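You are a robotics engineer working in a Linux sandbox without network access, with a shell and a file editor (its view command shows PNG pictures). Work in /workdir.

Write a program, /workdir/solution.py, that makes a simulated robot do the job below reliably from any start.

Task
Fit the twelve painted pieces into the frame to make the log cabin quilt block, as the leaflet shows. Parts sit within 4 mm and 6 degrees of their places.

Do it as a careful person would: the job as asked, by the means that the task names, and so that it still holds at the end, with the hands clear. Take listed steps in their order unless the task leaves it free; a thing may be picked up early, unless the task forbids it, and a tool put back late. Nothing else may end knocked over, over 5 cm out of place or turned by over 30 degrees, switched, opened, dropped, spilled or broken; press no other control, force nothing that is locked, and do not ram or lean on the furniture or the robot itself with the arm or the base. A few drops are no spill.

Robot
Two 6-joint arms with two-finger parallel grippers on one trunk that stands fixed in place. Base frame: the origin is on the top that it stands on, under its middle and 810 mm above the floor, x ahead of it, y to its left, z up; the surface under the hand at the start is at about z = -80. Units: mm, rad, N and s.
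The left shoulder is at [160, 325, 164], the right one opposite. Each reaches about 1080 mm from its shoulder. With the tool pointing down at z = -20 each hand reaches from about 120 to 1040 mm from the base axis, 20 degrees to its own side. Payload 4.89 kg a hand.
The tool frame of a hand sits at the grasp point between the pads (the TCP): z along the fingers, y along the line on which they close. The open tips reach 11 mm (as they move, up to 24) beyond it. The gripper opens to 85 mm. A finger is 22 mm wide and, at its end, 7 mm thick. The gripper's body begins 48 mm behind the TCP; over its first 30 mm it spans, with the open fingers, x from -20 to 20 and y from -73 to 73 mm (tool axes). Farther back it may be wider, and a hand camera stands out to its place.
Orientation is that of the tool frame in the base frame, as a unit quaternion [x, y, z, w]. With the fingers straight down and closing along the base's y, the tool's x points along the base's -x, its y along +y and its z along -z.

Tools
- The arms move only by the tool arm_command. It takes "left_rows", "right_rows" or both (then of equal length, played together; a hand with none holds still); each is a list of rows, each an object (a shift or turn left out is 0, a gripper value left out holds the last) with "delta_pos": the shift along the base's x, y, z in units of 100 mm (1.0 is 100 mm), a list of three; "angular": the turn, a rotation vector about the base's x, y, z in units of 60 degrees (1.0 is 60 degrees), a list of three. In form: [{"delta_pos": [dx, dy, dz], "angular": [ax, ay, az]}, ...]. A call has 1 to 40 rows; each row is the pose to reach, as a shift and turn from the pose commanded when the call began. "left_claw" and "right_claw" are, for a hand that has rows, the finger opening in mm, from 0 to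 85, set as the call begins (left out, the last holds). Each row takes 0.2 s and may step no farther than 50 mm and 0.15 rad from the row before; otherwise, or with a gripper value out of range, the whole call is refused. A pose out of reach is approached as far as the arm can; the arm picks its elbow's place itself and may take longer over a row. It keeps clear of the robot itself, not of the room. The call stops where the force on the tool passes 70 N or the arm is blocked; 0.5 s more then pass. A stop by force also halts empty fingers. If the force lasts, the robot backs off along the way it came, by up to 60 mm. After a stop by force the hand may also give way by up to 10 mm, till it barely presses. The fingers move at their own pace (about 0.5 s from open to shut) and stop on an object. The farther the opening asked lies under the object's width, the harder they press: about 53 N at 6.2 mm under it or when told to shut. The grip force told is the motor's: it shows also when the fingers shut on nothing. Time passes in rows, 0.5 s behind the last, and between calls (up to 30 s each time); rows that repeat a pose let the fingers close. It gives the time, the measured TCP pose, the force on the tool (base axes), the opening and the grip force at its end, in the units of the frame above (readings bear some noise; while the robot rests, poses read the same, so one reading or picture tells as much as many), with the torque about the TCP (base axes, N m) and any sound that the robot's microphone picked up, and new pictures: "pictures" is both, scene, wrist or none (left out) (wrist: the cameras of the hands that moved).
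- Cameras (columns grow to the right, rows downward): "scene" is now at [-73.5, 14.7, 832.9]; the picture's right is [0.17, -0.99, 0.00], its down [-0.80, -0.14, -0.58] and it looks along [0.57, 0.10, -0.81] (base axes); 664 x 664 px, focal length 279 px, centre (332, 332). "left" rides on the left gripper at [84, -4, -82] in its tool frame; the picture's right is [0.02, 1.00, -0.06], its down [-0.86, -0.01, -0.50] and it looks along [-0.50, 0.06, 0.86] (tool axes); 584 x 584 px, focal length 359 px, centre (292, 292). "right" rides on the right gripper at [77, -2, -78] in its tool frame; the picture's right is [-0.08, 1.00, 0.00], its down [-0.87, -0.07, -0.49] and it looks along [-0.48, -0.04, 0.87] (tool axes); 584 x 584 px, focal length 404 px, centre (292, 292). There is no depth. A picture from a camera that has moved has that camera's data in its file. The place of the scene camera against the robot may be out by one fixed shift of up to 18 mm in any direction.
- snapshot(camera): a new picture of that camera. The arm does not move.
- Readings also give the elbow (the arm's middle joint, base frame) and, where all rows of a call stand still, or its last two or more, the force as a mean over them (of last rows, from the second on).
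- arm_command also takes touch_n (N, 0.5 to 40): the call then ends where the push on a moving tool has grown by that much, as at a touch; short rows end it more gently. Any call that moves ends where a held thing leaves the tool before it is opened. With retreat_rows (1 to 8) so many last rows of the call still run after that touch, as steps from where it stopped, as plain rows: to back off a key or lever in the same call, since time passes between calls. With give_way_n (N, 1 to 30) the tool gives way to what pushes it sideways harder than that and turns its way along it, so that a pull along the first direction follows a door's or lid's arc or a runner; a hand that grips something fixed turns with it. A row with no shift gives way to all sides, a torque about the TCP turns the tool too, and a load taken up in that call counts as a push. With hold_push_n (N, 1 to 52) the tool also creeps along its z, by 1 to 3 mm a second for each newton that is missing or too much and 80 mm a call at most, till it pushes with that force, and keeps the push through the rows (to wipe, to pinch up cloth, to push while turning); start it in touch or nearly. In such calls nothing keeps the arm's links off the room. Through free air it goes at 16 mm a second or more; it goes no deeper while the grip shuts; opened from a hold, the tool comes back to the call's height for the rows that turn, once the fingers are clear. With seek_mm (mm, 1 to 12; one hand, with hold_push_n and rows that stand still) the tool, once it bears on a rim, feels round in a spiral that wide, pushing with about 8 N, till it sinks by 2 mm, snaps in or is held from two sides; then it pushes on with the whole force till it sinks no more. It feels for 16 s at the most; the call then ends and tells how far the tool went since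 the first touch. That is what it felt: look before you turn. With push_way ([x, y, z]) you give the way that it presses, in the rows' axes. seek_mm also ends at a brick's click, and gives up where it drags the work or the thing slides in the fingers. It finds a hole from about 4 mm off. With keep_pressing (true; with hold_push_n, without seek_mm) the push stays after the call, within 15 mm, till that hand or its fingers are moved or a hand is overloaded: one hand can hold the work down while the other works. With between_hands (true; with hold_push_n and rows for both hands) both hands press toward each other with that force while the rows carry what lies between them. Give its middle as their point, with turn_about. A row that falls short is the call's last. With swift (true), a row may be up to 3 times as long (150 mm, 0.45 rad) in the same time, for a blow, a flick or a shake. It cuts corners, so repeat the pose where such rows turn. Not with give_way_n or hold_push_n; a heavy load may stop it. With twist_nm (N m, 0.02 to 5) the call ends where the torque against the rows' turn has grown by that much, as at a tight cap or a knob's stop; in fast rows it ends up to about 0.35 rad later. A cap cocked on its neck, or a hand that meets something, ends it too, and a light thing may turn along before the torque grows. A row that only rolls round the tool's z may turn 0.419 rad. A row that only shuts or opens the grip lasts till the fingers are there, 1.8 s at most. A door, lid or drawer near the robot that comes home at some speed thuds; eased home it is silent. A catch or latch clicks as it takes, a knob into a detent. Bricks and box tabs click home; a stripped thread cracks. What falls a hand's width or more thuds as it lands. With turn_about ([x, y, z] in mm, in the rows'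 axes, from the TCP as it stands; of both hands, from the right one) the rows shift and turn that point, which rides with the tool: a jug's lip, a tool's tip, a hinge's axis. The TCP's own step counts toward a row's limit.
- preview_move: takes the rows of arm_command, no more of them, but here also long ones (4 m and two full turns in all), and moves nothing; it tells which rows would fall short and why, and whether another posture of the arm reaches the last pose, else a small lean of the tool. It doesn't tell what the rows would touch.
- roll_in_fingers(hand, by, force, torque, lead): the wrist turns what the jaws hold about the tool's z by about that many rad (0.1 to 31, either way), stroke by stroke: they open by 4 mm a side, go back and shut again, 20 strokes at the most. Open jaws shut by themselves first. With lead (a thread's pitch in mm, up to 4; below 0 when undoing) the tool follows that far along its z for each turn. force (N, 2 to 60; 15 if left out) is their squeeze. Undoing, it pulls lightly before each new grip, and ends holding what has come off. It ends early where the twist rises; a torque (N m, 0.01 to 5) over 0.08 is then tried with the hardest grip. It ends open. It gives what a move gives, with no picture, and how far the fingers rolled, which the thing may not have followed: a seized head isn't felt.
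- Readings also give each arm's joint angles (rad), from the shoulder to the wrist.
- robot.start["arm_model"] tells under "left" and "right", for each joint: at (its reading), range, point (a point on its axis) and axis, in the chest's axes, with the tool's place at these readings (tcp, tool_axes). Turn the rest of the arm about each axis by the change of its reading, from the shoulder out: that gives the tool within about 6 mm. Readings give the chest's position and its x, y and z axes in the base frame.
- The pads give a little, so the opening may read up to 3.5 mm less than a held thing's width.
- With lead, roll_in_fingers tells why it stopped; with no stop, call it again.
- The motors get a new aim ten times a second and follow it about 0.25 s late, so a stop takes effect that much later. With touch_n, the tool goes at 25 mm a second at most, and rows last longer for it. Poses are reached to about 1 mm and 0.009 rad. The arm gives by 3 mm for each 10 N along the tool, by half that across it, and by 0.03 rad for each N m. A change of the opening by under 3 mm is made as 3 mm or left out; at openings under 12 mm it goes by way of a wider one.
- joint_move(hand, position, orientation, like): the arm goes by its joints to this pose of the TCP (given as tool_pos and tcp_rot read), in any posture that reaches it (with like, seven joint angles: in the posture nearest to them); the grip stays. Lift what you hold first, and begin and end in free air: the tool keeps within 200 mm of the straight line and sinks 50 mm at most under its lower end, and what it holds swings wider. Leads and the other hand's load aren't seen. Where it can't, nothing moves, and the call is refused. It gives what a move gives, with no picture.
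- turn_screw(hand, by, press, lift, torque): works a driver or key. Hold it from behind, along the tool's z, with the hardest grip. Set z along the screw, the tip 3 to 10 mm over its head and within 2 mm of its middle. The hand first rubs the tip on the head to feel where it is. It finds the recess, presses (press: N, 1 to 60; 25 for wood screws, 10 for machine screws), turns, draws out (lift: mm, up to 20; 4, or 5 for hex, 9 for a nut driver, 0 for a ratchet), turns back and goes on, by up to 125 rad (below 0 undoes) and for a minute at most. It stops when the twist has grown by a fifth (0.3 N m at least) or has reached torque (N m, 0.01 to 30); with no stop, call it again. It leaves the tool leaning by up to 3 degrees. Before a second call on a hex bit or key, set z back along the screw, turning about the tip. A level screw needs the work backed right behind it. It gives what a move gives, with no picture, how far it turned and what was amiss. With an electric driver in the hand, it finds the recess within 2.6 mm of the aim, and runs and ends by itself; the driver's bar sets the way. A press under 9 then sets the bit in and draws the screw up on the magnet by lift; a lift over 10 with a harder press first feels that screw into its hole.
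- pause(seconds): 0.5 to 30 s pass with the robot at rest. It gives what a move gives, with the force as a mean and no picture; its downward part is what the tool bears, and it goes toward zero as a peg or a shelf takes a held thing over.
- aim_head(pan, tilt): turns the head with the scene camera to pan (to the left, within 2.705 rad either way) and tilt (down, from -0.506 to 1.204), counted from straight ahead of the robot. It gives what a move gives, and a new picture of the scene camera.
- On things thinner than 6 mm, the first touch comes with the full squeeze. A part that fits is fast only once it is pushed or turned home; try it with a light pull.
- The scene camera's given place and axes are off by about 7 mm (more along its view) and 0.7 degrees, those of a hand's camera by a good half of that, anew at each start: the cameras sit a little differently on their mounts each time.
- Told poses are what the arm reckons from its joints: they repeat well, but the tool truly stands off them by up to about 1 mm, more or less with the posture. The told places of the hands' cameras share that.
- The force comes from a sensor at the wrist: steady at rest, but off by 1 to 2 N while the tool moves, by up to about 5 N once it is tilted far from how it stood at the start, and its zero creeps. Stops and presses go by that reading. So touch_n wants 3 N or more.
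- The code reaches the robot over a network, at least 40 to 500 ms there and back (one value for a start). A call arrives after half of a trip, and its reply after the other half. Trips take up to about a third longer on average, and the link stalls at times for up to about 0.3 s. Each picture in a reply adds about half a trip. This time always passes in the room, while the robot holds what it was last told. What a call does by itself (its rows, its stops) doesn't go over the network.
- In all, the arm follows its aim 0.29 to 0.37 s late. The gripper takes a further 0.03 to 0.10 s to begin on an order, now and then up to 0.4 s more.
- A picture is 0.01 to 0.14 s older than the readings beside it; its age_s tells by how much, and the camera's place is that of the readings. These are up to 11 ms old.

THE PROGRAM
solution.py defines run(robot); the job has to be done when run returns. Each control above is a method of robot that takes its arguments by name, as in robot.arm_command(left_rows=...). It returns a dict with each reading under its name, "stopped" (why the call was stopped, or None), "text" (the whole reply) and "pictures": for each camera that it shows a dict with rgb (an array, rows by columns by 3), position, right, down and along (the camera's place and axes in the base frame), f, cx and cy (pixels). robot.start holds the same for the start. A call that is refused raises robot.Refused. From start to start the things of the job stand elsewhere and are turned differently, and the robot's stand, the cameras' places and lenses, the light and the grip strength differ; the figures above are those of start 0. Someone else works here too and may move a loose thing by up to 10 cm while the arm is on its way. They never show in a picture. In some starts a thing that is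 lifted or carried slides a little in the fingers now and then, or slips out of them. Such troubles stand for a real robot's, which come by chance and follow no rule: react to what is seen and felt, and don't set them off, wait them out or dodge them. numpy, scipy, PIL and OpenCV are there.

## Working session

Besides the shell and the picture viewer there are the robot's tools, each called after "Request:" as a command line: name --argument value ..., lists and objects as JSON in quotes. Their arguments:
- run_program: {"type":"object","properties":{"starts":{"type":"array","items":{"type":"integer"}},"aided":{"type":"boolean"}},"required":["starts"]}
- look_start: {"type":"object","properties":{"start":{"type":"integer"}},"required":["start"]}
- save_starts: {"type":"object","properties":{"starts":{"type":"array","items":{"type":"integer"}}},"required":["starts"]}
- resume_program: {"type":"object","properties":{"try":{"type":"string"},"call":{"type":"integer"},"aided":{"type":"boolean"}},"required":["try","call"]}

Start 0 reads:
time_s: 0.0
left_tool_pos: [454.7, 636.3, 239.5]
left_tcp_rot: [0.001, 1.0, -0.001, 0.0]
left_contact_force: [0.0, 0.0, 0.0]
left_ft_torque: [0.0, 0.0, 0.0]
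left_width: 85.3
left_finger_force: 0.1
left_joint angles: [-0.805, -0.113, 0.0, 1.953, 1.84, 1.571, -0.806]
left_elbow: [32.1, 381.2, 585.9]
right_tool_pos: [558.9, 42.4, 192.4]
right_tcp_rot: [0.0, 1.0, 0.0, -0.001]
right_contact_force: [0.0, 0.0, 0.0]
right_ft_torque: [0.0, 0.0, 0.0]
right_width: 85.3
right_finger_force: 0.0
right_joint angles: [0.55, 0.466, 0.0, 1.388, 1.852, 1.571, 0.55]
right_elbow: [219.1, -314.2, 544.0]
chest position: [-0.0, -0.2, 164.2]
chest axes: [[1.0, -0.0003, 0.0], [0.0003, 1.0, 0.0], [0.0, 0.0, 1.0]]
head pan, tilt: [0.168, 0.951]
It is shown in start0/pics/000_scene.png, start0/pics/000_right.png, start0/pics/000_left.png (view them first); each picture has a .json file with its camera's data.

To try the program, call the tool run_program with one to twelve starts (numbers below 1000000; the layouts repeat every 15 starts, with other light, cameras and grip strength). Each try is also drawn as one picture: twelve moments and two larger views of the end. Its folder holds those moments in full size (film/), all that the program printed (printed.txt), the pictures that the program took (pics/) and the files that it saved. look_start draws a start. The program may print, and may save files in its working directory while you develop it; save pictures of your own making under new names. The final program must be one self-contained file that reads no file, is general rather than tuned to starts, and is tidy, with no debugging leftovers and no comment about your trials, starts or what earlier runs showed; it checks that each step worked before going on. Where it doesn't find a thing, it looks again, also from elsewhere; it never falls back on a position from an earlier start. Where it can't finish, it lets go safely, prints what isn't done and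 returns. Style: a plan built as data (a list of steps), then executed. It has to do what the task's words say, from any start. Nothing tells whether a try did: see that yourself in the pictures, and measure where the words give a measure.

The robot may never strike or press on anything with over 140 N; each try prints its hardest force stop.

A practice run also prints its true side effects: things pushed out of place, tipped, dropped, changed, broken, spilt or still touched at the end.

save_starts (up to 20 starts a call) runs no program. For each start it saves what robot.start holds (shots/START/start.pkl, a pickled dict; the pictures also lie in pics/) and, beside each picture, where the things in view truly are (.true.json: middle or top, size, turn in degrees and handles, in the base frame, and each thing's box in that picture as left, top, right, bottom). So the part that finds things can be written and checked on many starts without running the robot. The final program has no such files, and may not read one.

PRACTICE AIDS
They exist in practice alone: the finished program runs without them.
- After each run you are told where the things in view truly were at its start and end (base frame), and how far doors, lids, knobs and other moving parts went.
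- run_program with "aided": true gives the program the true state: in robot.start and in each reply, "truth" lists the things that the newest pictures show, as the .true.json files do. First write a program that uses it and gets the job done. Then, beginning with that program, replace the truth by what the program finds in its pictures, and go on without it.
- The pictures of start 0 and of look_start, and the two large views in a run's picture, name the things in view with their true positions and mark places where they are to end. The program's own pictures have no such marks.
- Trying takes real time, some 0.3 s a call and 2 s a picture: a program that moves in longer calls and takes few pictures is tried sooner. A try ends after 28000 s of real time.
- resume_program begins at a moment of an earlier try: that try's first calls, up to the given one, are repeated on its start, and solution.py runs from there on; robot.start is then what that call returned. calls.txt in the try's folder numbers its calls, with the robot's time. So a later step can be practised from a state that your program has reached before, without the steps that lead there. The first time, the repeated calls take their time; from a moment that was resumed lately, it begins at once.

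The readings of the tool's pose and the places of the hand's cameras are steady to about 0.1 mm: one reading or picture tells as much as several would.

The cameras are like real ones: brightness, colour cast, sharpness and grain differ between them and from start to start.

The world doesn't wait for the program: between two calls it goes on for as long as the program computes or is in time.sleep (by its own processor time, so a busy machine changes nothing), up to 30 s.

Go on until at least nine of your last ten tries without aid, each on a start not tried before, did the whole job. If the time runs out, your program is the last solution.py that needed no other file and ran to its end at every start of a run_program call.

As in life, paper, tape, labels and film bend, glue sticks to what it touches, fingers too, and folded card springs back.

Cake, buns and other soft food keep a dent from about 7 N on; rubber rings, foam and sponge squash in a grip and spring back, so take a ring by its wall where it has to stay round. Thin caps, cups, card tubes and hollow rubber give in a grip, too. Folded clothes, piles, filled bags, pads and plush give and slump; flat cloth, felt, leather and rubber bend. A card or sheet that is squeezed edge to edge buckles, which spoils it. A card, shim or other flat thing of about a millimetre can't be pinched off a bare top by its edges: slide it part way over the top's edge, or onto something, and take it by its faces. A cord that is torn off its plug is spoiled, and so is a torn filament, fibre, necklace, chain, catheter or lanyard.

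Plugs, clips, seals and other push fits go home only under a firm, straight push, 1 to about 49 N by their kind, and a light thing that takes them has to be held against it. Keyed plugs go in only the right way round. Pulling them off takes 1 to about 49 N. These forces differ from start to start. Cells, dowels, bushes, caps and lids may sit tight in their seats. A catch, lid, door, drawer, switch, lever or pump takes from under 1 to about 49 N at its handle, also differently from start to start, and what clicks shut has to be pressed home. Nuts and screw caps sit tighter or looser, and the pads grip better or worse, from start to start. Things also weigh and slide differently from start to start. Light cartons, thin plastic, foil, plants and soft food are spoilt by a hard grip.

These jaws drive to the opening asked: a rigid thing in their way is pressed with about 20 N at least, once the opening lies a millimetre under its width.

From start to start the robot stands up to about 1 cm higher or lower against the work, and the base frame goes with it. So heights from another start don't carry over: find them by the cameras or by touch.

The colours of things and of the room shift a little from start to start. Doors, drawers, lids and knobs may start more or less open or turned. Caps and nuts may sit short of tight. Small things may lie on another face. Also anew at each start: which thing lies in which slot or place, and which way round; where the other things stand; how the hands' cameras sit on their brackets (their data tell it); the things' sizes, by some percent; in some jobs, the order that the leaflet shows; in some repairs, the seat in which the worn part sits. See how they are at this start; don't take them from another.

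```bash
cd /workdir; ls -laR . | head -50; cat start0/pics/*.json; nproc; free -g
```

```text
.:
total 16
drwxr-xr-x  4 agent agent 4096 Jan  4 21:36 .
drwxr-xr-x 22 root  root  4096 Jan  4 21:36 ..
drwxr-xr-x  2 agent agent 4096 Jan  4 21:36 pics
drwxr-xr-x  3 agent agent 4096 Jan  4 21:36 start0

./pics:
total 8
drwxr-xr-x 2 agent agent 4096 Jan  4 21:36 .
drwxr-xr-x 4 agent agent 4096 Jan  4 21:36 ..

./start0:
total 12
drwxr-xr-x 3 agent agent 4096 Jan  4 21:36 .
drwxr-xr-x 4 agent agent 4096 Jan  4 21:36 ..
drwxr-xr-x 2 agent agent 4096 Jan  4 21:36 pics

./start0/pics:
total 1372
drwxr-xr-x 2 agent agent   4096 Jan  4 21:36 .
drwxr-xr-x 3 agent agent   4096 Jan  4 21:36 ..
-rw-r--r-- 1 agent agent    195 Jan  1  1970 000_left.json
-rw-r--r-- 1 agent agent 391344 Jan  1  1970 000_left.png
-rw-r--r-- 1 agent agent    194 Jan  1  1970 000_right.json
-rw-r--r-- 1 agent agent 489804 Jan  1  1970 000_right.png
-rw-r--r-- 1 agent agent    193 Jan  1  1970 000_scene.json
-rw-r--r-- 1 agent agent 498270 Jan  1  1970 000_scene.png
{"position": [371.8, 632.3, 320.9], "right": [-0.0154, 0.9981, 0.059], "down": [0.8644, -0.0163, 0.5025], "along": [0.5025, 0.0588, -0.8625], "f": 359.4, "cx": 292.0, "cy": 292.0, "age_s": 0.036}{"position": [482.0, 40.6, 270.2], "right": [0.0781, 0.9969, 0.0018], "down": [0.872, -0.0691, 0.4846], "along": [0.4833, -0.0362, -0.8747], "f": 403.5, "cx": 292.0, "cy": 292.0, "age_s": 0.027}{"position": [-73.5, 14.7, 832.9], "right": [0.166, -0.9861, 0.0], "down": [-0.8029, -0.1351, -0.5805], "along": [0.5725, 0.0964, -0.8142], "f": 278.9, "cx": 332.0, "cy": 332.0, "age_s": 0.023}2
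               total        used        free      shared  buff/cache   available
Mem:               3           0           3           0           0           3
Swap:              0           0           0
```

View /workdir/start0/pics/000_scene.png

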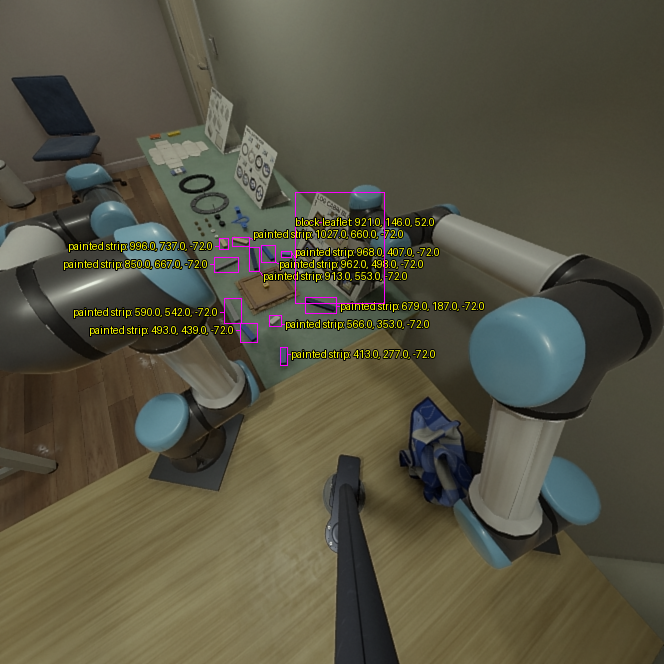

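View /workdir/start0/pics/000_right.png

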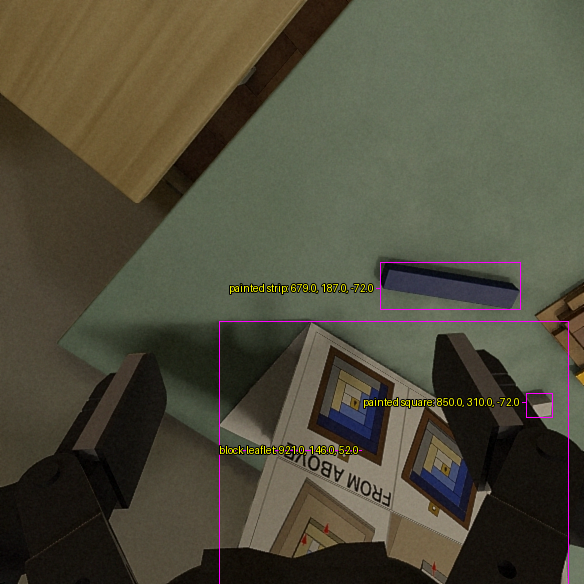

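View /workdir/start0/pics/000_left.png

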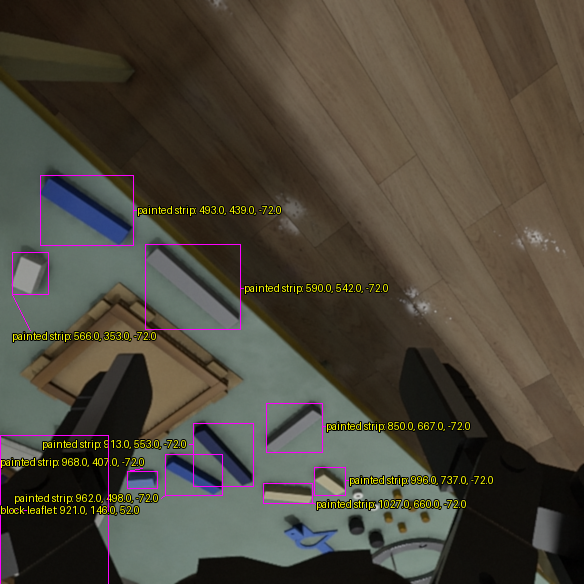

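Request:
save_starts --starts '[0,1,2,3,4,5,6,7,8,9,10,11,12,13,14]'

```text
shots/0: start.pkl, pics/000_scene.true.json, pics/000_right.true.json, pics/000_left.true.json
shots/1: start.pkl, pics/000_scene.true.json, pics/000_right.true.json, pics/000_left.true.json
shots/2: start.pkl, pics/000_scene.true.json, pics/000_right.true.json, pics/000_left.true.json
shots/3: start.pkl, pics/000_scene.true.json, pics/000_right.true.json, pics/000_left.true.json
shots/4: start.pkl, pics/000_scene.true.json, pics/000_right.true.json, pics/000_left.true.json
shots/5: start.pkl, pics/000_scene.true.json, pics/000_right.true.json, pics/000_left.true.json
shots/6: start.pkl, pics/000_scene.true.json, pics/000_right.true.json, pics/000_left.true.json
shots/7: start.pkl, pics/000_scene.true.json, pics/000_right.true.json, pics/000_left.true.json
shots/8: start.pkl, pics/000_scene.true.json, pics/000_right.true.json, pics/000_left.true.json
shots/9: start.pkl, pics/000_scene.true.json, pics/000_right.true.json, pics/000_left.true.json
shots/10: start.pkl, pics/000_scene.true.json, pics/000_right.true.json, pics/000_left.true.json
shots/11: start.pkl, pics/000_scene.true.json, pics/000_right.true.json, pics/000_left.true.json
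shots/12: start.pkl, pics/000_scene.true.json, pics/000_right.true.json, pics/000_left.true.json
shots/13: start.pkl, pics/000_scene.true.json, pics/000_right.true.json, pics/000_left.true.json
shots/14: start.pkl, pics/000_scene.true.json, pics/000_right.true.json, pics/000_left.true.json
```

Request:
look_start --start 1

```text
time_s: 0.0
left_tool_pos: [450.9, 484.9, 175.9]
left_tcp_rot: [0.0, 1.0, 0.0, 0.001]
left_contact_force: [0.0, 0.0, 0.0]
left_ft_torque: [0.0, 0.0, 0.0]
left_width: 85.3
left_finger_force: 0.0
left_joint angles: [-0.51, -0.199, 0.0, 2.197, 2.0, 1.571, -0.51]
left_elbow: [-10.0, 373.0, 581.1]
right_tool_pos: [471.7, 51.1, 243.5]
right_tcp_rot: [0.001, 1.0, 0.0, 0.0]
right_contact_force: [0.0, 0.0, 0.0]
right_ft_torque: [0.0, 0.0, 0.0]
right_width: 85.3
right_finger_force: 0.1
right_joint angles: [0.637, 0.307, 0.0, 1.478, 1.785, 1.571, 0.639]
right_elbow: [159.1, -338.0, 569.1]
chest position: [-0.1, 0.1, 164.2]
chest axes: [[1.0, 0.0, 0.0], [0.0, 1.0, 0.0], [0.0, 0.0, 1.0]]
head pan, tilt: [0.592, 0.929]
pictures: runs/002_start1/pics/000_scene.png, runs/002_start1/pics/000_right.png, runs/002_start1/pics/000_left.png
```

```bash
cd /workdir; ls shots/0 shots/0/pics; for c in scene right left; do echo $c; cat shots/0/pics/000_$c.true.json; echo; done; python3 -c "
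import pickle
d=pickle.load(open('shots/0/start.pkl','rb'))
for k,v in d.items():
    if k=='pictures':
        for c,p in v.items(): print(c,{a:(b if a!='rgb' else (b.shape,b.dtype)) for a,b in p.items()})
    else: print(repr(k),repr(v))
"; python3 -c "import cv2,scipy,numpy,sys;print(cv2.__version__,scipy.__version__,numpy.__version__,sys.version)"; pip list 2>/dev/null
```

```text
shots/0:
pics
start.pkl

shots/0/pics:
000_left.json
000_left.png
000_left.true.json
000_right.json
000_right.png
000_right.true.json
000_scene.json
000_scene.png
000_scene.true.json
scene
{"time_s": 0.0, "things": [{"name": "painted square", "centre": [850.0, 310.0, -72.0], "size": [22.0, 22.0, 17.0], "yaw": -171.0, "tilt": 0, "foot_top_z": [-80.0, -63.0]}, {"name": "painted strip", "centre": [566.0, 353.0, -72.0], "size": [44.0, 22.0, 17.0], "yaw": 147.0, "tilt": 0, "foot_top_z": [-80.0, -63.0], "box": [269, 315, 281, 326]}, {"name": "painted strip", "centre": [968.0, 407.0, -72.0], "size": [44.0, 22.0, 17.0], "yaw": -87.0, "tilt": 0, "foot_top_z": [-80.0, -63.0], "box": [281, 251, 291, 257]}, {"name": "painted strip", "centre": [413.0, 277.0, -72.0], "size": [66.0, 22.0, 17.0], "yaw": -167.0, "tilt": 0, "foot_top_z": [-80.0, -63.0], "box": [280, 347, 287, 365]}, {"name": "painted strip", "centre": [996.0, 737.0, -72.0], "size": [66.0, 22.0, 17.0], "yaw": 41.0, "tilt": 0, "foot_top_z": [-80.0, -63.0], "box": [219, 238, 228, 249]}, {"name": "painted strip", "centre": [1027.0, 660.0, -72.0], "size": [89.0, 22.0, 17.0], "yaw": 76.0, "tilt": 0, "foot_top_z": [-80.0, -63.0], "box": [232, 237, 249, 246]}, {"name": "painted strip", "centre": [493.0, 439.0, -72.0], "size": [89.0, 22.0, 17.0], "yaw": -130.0, "tilt": 0, "foot_top_z": [-80.0, -63.0], "box": [240, 323, 257, 342]}, {"name": "painted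 strip", "centre": [962.0, 498.0, -72.0], "size": [111.0, 22.0, 17.0], "yaw": -138.0, "tilt": 0, "foot_top_z": [-80.0, -63.0], "box": [261, 245, 275, 262]}, {"name": "painted strip", "centre": [850.0, 667.0, -72.0], "size": [111.0, 22.0, 17.0], "yaw": -42.0, "tilt": 0, "foot_top_z": [-80.0, -63.0], "box": [214, 257, 238, 272]}, {"name": "painted strip", "centre": [590.0, 542.0, -72.0], "size": [133.0, 22.0, 17.0], "yaw": -139.0, "tilt": 0, "foot_top_z": [-80.0, -63.0], "box": [224, 298, 241, 323]}, {"name": "painted strip", "centre": [679.0, 187.0, -72.0], "size": [133.0, 22.0, 17.0], "yaw": 75.0, "tilt": 0, "foot_top_z": [-80.0, -63.0], "box": [305, 297, 336, 313]}, {"name": "painted strip", "centre": [913.0, 553.0, -72.0], "size": [156.0, 22.0, 17.0], "yaw": -153.0, "tilt": 0, "foot_top_z": [-80.0, -63.0], "box": [249, 247, 259, 271]}, {"name": "block leaflet", "centre": [921.0, 146.0, 52.0], "size": [416.0, 191.0, 263.0], "yaw": -130.0, "tilt": 0, "foot_top_z": [-80.0, 183.0], "box": [295, 192, 384, 303]}]}
right
{"time_s": 0.0, "things": [{"name": "painted square", "centre": [850.0, 310.0, -72.0], "size": [22.0, 22.0, 17.0], "yaw": -171.0, "tilt": 0, "foot_top_z": [-80.0, -63.0], "box": [526, 393, 552, 417]}, {"name": "painted strip", "centre": [566.0, 353.0, -72.0], "size": [44.0, 22.0, 17.0], "yaw": 147.0, "tilt": 0, "foot_top_z": [-80.0, -63.0]}, {"name": "painted strip", "centre": [968.0, 407.0, -72.0], "size": [44.0, 22.0, 17.0], "yaw": -87.0, "tilt": 0, "foot_top_z": [-80.0, -63.0]}, {"name": "painted strip", "centre": [413.0, 277.0, -72.0], "size": [66.0, 22.0, 17.0], "yaw": -167.0, "tilt": 0, "foot_top_z": [-80.0, -63.0]}, {"name": "painted strip", "centre": [996.0, 737.0, -72.0], "size": [66.0, 22.0, 17.0], "yaw": 41.0, "tilt": 0, "foot_top_z": [-80.0, -63.0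]}, {"name": "painted strip", "centre": [1027.0, 660.0, -72.0], "size": [89.0, 22.0, 17.0], "yaw": 76.0, "tilt": 0, "foot_top_z": [-80.0, -63.0]}, {"name": "painted strip", "centre": [493.0, 439.0, -72.0], "size": [89.0, 22.0, 17.0], "yaw": -130.0, "tilt": 0, "foot_top_z": [-80.0, -63.0]}, {"name": "painted strip", "centre": [962.0, 498.0, -72.0], "size": [111.0, 22.0, 17.0], "yaw": -138.0, "tilt": 0, "foot_top_z": [-80.0, -63.0]}, {"name": "painted strip", "centre": [850.0, 667.0, -72.0], "size": [111.0, 22.0, 17.0], "yaw": -42.0, "tilt": 0, "foot_top_z": [-80.0, -63.0]}, {"name": "painted strip", "centre": [590.0, 542.0, -72.0], "size": [133.0, 22.0, 17.0], "yaw": -139.0, "tilt": 0, "foot_top_z": [-80.0, -63.0]}, {"name": "painted strip", "centre": [679.0, 187.0, -72.0], "size": [133.0, 22.0, 17.0], "yaw": 75.0, "tilt": 0, "foot_top_z": [-80.0, -63.0], "box": [380, 262, 520, 309]}, {"name": "painted strip", "centre": [913.0, 553.0, -72.0], "size": [156.0, 22.0, 17.0], "yaw": -153.0, "tilt": 0, "foot_top_z": [-80.0, -63.0]}, {"name": "block leaflet", "centre": [921.0, 146.0, 52.0], "size": [416.0, 191.0, 263.0], "yaw": -130.0, "tilt": 0, "foot_top_z": [-80.0, 183.0], "box": [219, 321, 568, 584]}]}
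left
{"time_s": 0.0, "things": [{"name": "painted square", "centre": [850.0, 310.0, -72.0], "size": [22.0, 22.0, 17.0], "yaw": -171.0, "tilt": 0, "foot_top_z": [-80.0, -63.0]}, {"name": "painted strip", "centre": [566.0, 353.0, -72.0], "size": [44.0, 22.0, 17.0], "yaw": 147.0, "tilt": 0, "foot_top_z": [-80.0, -63.0], "box": [12, 252, 48, 294]}, {"name": "painted strip", "centre": [968.0, 407.0, -72.0], "size": [44.0, 22.0, 17.0], "yaw": -87.0, "tilt": 0, "foot_top_z": [-80.0, -63.0], "box": [127, 471, 157, 488]}, {"name": "painted strip", "centre": [413.0, 277.0, -72.0], "size": [66.0, 22.0, 17.0], "yaw": -167.0, "tilt": 0, "foot_top_z": [-80.0, -63.0]}, {"name": "painted strip", "centre": [996.0, 737.0, -72.0], "size": [66.0, 22.0, 17.0], "yaw": 41.0, "tilt": 0, "foot_top_z": [-80.0, -63.0], "box": [314, 467, 345, 495]}, {"name": "painted strip", "centre": [1027.0, 660.0, -72.0], "size": [89.0, 22.0, 17.0], "yaw": 76.0, "tilt": 0, "foot_top_z": [-80.0, -63.0], "box": [263, 483, 312, 503]}, {"name": "painted strip", "centre": [493.0, 439.0, -72.0], "size": [89.0, 22.0, 17.0], "yaw": -130.0, "tilt": 0, "foot_top_z": [-80.0, -63.0], "box": [40, 175, 133, 245]}, {"name": "painted strip", "centre": [962.0, 498.0, -72.0], "size": [111.0, 22.0, 17.0], "yaw": -138.0, "tilt": 0, "foot_top_z": [-80.0, -63.0], "box": [165, 454, 222, 495]}, {"name": "painted strip", "centre": [850.0, 667.0, -72.0], "size": [111.0, 22.0, 17.0], "yaw": -42.0, "tilt": 0, "foot_top_z": [-80.0, -63.0], "box": [266, 403, 322, 452]}, {"name": "painted strip", "centre": [590.0, 542.0, -72.0], "size": [133.0, 22.0, 17.0], "yaw": -139.0, "tilt": 0, "foot_top_z": [-80.0, -63.0], "box": [145, 244, 240, 329]}, {"name": "painted strip", "centre": [679.0, 187.0, -72.0], "size": [133.0, 22.0, 17.0], "yaw": 75.0, "tilt":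 0, "foot_top_z": [-80.0, -63.0]}, {"name": "painted strip", "centre": [913.0, 553.0, -72.0], "size": [156.0, 22.0, 17.0], "yaw": -153.0, "tilt": 0, "foot_top_z": [-80.0, -63.0], "box": [193, 423, 253, 486]}, {"name": "block leaflet", "centre": [921.0, 146.0, 52.0], "size": [416.0, 191.0, 263.0], "yaw": -130.0, "tilt": 0, "foot_top_z": [-80.0, 183.0], "box": [0, 435, 108, 584]}]}
'stopped' None
'text' 'time_s: 0.0\nleft_tool_pos: [454.7, 636.3, 239.5]\nleft_tcp_rot: [0.001, 1.0, -0.001, 0.0]\nleft_contact_force: [0.0, 0.0, 0.0]\nleft_ft_torque: [0.0, 0.0, 0.0]\nleft_width: 85.3\nleft_finger_force: 0.1\nleft_joint angles: [-0.805, -0.113, 0.0, 1.953, 1.84, 1.571, -0.806]\nleft_elbow: [32.1, 381.2, 585.9]\nright_tool_pos: [558.9, 42.4, 192.4]\nright_tcp_rot: [0.0, 1.0, 0.0, -0.001]\nright_contact_force: [0.0, 0.0, 0.0]\nright_ft_torque: [0.0, 0.0, 0.0]\nright_width: 85.3\nright_finger_force: 0.0\nright_joint angles: [0.55, 0.466, 0.0, 1.388, 1.852, 1.571, 0.55]\nright_elbow: [219.1, -314.2, 544.0]\nchest position: [-0.0, -0.2, 164.2]\nchest axes: [[1.0, -0.0003, 0.0], [0.0003, 1.0, 0.0], [0.0, 0.0, 1.0]]\nhead pan, tilt: [0.168, 0.951]'
'time_s' 0.0
'left_tool_pos' [454.7, 636.3, 239.5]
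'left_tcp_rot' [0.001, 1.0, -0.001, 0.0]
'left_contact_force' [0.0, 0.0, 0.0]
'left_ft_torque' [0.0, 0.0, 0.0]
'left_width' 85.3
'left_finger_force' 0.1
'left_joint angles' [-0.805, -0.113, 0.0, 1.953, 1.84, 1.571, -0.806]
'left_elbow' [32.1, 381.2, 585.9]
'right_tool_pos' [558.9, 42.4, 192.4]
'right_tcp_rot' [0.0, 1.0, 0.0, -0.001]
'right_contact_force' [0.0, 0.0, 0.0]
'right_ft_torque' [0.0, 0.0, 0.0]
'right_width' 85.3
'right_finger_force' 0.0
'right_joint angles' [0.55, 0.466, 0.0, 1.388, 1.852, 1.571, 0.55]
'right_elbow' [219.1, -314.2, 544.0]
'chest position' [-0.0, -0.2, 164.2]
'chest axes' [[1.0, -0.0003, 0.0], [0.0003, 1.0, 0.0], [0.0, 0.0, 1.0]]
'head pan, tilt' [0.168, 0.951]
scene {'position': array([-73.5,  14.7, 832.9]), 'right': array([ 0.166 , -0.9861,  0.    ]), 'down': array([-0.8029, -0.1351, -0.5805]), 'along': array([ 0.5725,  0.0964, -0.8142]), 'f': 278.9, 'cx': 332.0, 'cy': 332.0, 'age_s': 0.023, 'rgb': ((664, 664, 3), dtype('uint8'))}
right {'position': array([482. ,  40.6, 270.2]), 'right': array([0.0781, 0.9969, 0.0018]), 'down': array([ 0.872 , -0.0691,  0.4846]), 'along': array([ 0.4833, -0.0362, -0.8747]), 'f': 403.5, 'cx': 292.0, 'cy': 292.0, 'age_s': 0.027, 'rgb': ((584, 584, 3), dtype('uint8'))}
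left {'position': array([371.8, 632.3, 320.9]), 'right': array([-0.0154,  0.9981,  0.059 ]), 'down': array([ 0.8644, -0.0163,  0.5025]), 'along': array([ 0.5025,  0.0588, -0.8625]), 'f': 359.4, 'cx': 292.0, 'cy': 292.0, 'age_s': 0.036, 'rgb': ((584, 584, 3), dtype('uint8'))}
'arm_model' {'left': {'at': [-0.80495, -0.11292, 0.0, 1.95372, 1.83923, 1.5701, -0.80582], 'range': [[-2.96706, 2.96706], [-1.65806, 1.95477], [0.0, 0.0], [0.03491, 2.86234], [-1.15192, 4.76475], [-2.96706, 2.96706], [-3.05433, 3.05433]], 'point': [[60.0, 420.0, 0.0], [159.5, 324.3, 0.0], [159.5, 324.3, 0.0], [31.9, 380.6, 422.3], [293.8, 652.9, 317.8], [385.3, 564.9, 317.8], [454.6, 636.8, 217.6]], 'axis': [[0.0, 0.0, -1.0], [-0.7207, 0.6932, 0.0], [0.0, 0.0, 0.0], [-0.7207, 0.6932, 0.0], [0.7207, -0.6932, 0.0], [0.6932, 0.7207, -0.0015], [0.0005, 0.0016, 1.0]], 'slides': [False, False, False, False, False, False, False], 'tcp': [454.5, 636.6, 75.6], 'tool_axes': [[-1.0, 0.001, 0.0005], [0.001, 1.0, -0.0016], [-0.0005, -0.0016, -1.0]]}, 'right': {'at': [0.54943, 0.46548, 0.0, 1.38719, 1.85127, 1.5708, 0.5496], 'range': [[-2.96706, 2.96706], [-1.65806, 1.95477], [0.0, 0.0], [0.03491, 2.86234], [-1.15192, 4.76475], [-2.96706, 2.96706], [-3.05433, 3.05433]], 'point': [[60.0, -420.0, 0.0], [-12.1, -302.3, 0.0], [-12.1, -302.3, 0.0], [219.0, -314.4, 379.8], [540.1, -117.8, 270.8], [473.8, -9.5, 270.8], [559.0, 42.6, 170.6]], 'axis': [[0.0, 0.0, 1.0], [-0.5222, 0.8528, 0.0], [0.0, 0.0, 0.0], [-0.5222, 0.8528, 0.0], [0.5222, -0.8528, 0.0], [-0.8528, -0.5222, 0.0014], [-0.0012, -0.0008, -1.0]], 'slides': [False, False, False, False, False, False, False], 'tcp': [558.8, 42.5, 28.6], 'tool_axes': [[-1.0, 0.0002, 0.0012], [0.0002, 1.0, -0.0008], [-0.0012, -0.0008, -1.0]]}}
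4.12.0 1.16.1 2.3.5 3.13.15 (main, Aug  5 2026, 12:25:43) [GCC 15.3.0]
```

```bash
cd /workdir; mkdir -p v; python3 -c "
from PIL import Image
import pickle
for g in range(5):
    W=Image.new('RGB',(664+584*2,664*3))
    for i in range(3):
        s=g*3+i
        d=pickle.load(open(f'shots/{s}/start.pkl','rb'))
        x=0
        for c in ['scene','left','right']:
            im=Image.fromarray(d['pictures'][c]['rgb']); W.paste(im,(x,664*i)); x+=im.size[0]
            print(s,c,im.size,d['pictures'][c]['f'],end=' ')
        print()
    W.save(f'v/g{g}.png')
"
```

```text
0 scene (664, 664) 278.9 0 left (584, 584) 359.4 0 right (584, 584) 403.5 
1 scene (664, 664) 280.5 1 left (584, 584) 375.5 1 right (584, 584) 388.1 
2 scene (664, 664) 263.7 2 left (584, 584) 380.1 2 right (584, 584) 376.5 
3 scene (664, 664) 276.3 3 left (584, 584) 334.0 3 right (584, 584) 390.2 
4 scene (664, 664) 298.8 4 left (584, 584) 348.9 4 right (584, 584) 377.9 
5 scene (664, 664) 338.5 5 left (584, 584) 362.9 5 right (584, 584) 342.2 
6 scene (664, 664) 316.5 6 left (584, 584) 390.0 6 right (584, 584) 398.4 
7 scene (664, 664) 292.1 7 left (584, 584) 377.8 7 right (584, 584) 324.9 
8 scene (664, 664) 281.8 8 left (584, 584) 327.5 8 right (584, 584) 389.6 
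9 scene (664, 664) 289.2 9 left (584, 584) 353.8 9 right (584, 584) 338.5 
10 scene (664, 664) 305.4 10 left (584, 584) 361.6 10 right (584, 584) 408.9 
11 scene (664, 664) 285.8 11 left (584, 584) 398.8 11 right (584, 584) 392.1 
12 scene (664, 664) 272.2 12 left (584, 584) 328.7 12 right (584, 584) 351.3 
13 scene (664, 664) 247.7 13 left (584, 584) 385.0 13 right (584, 584) 401.5 
14 scene (664, 664) 320.3 14 left (584, 584) 398.2 14 right (584, 584) 359.3 
```

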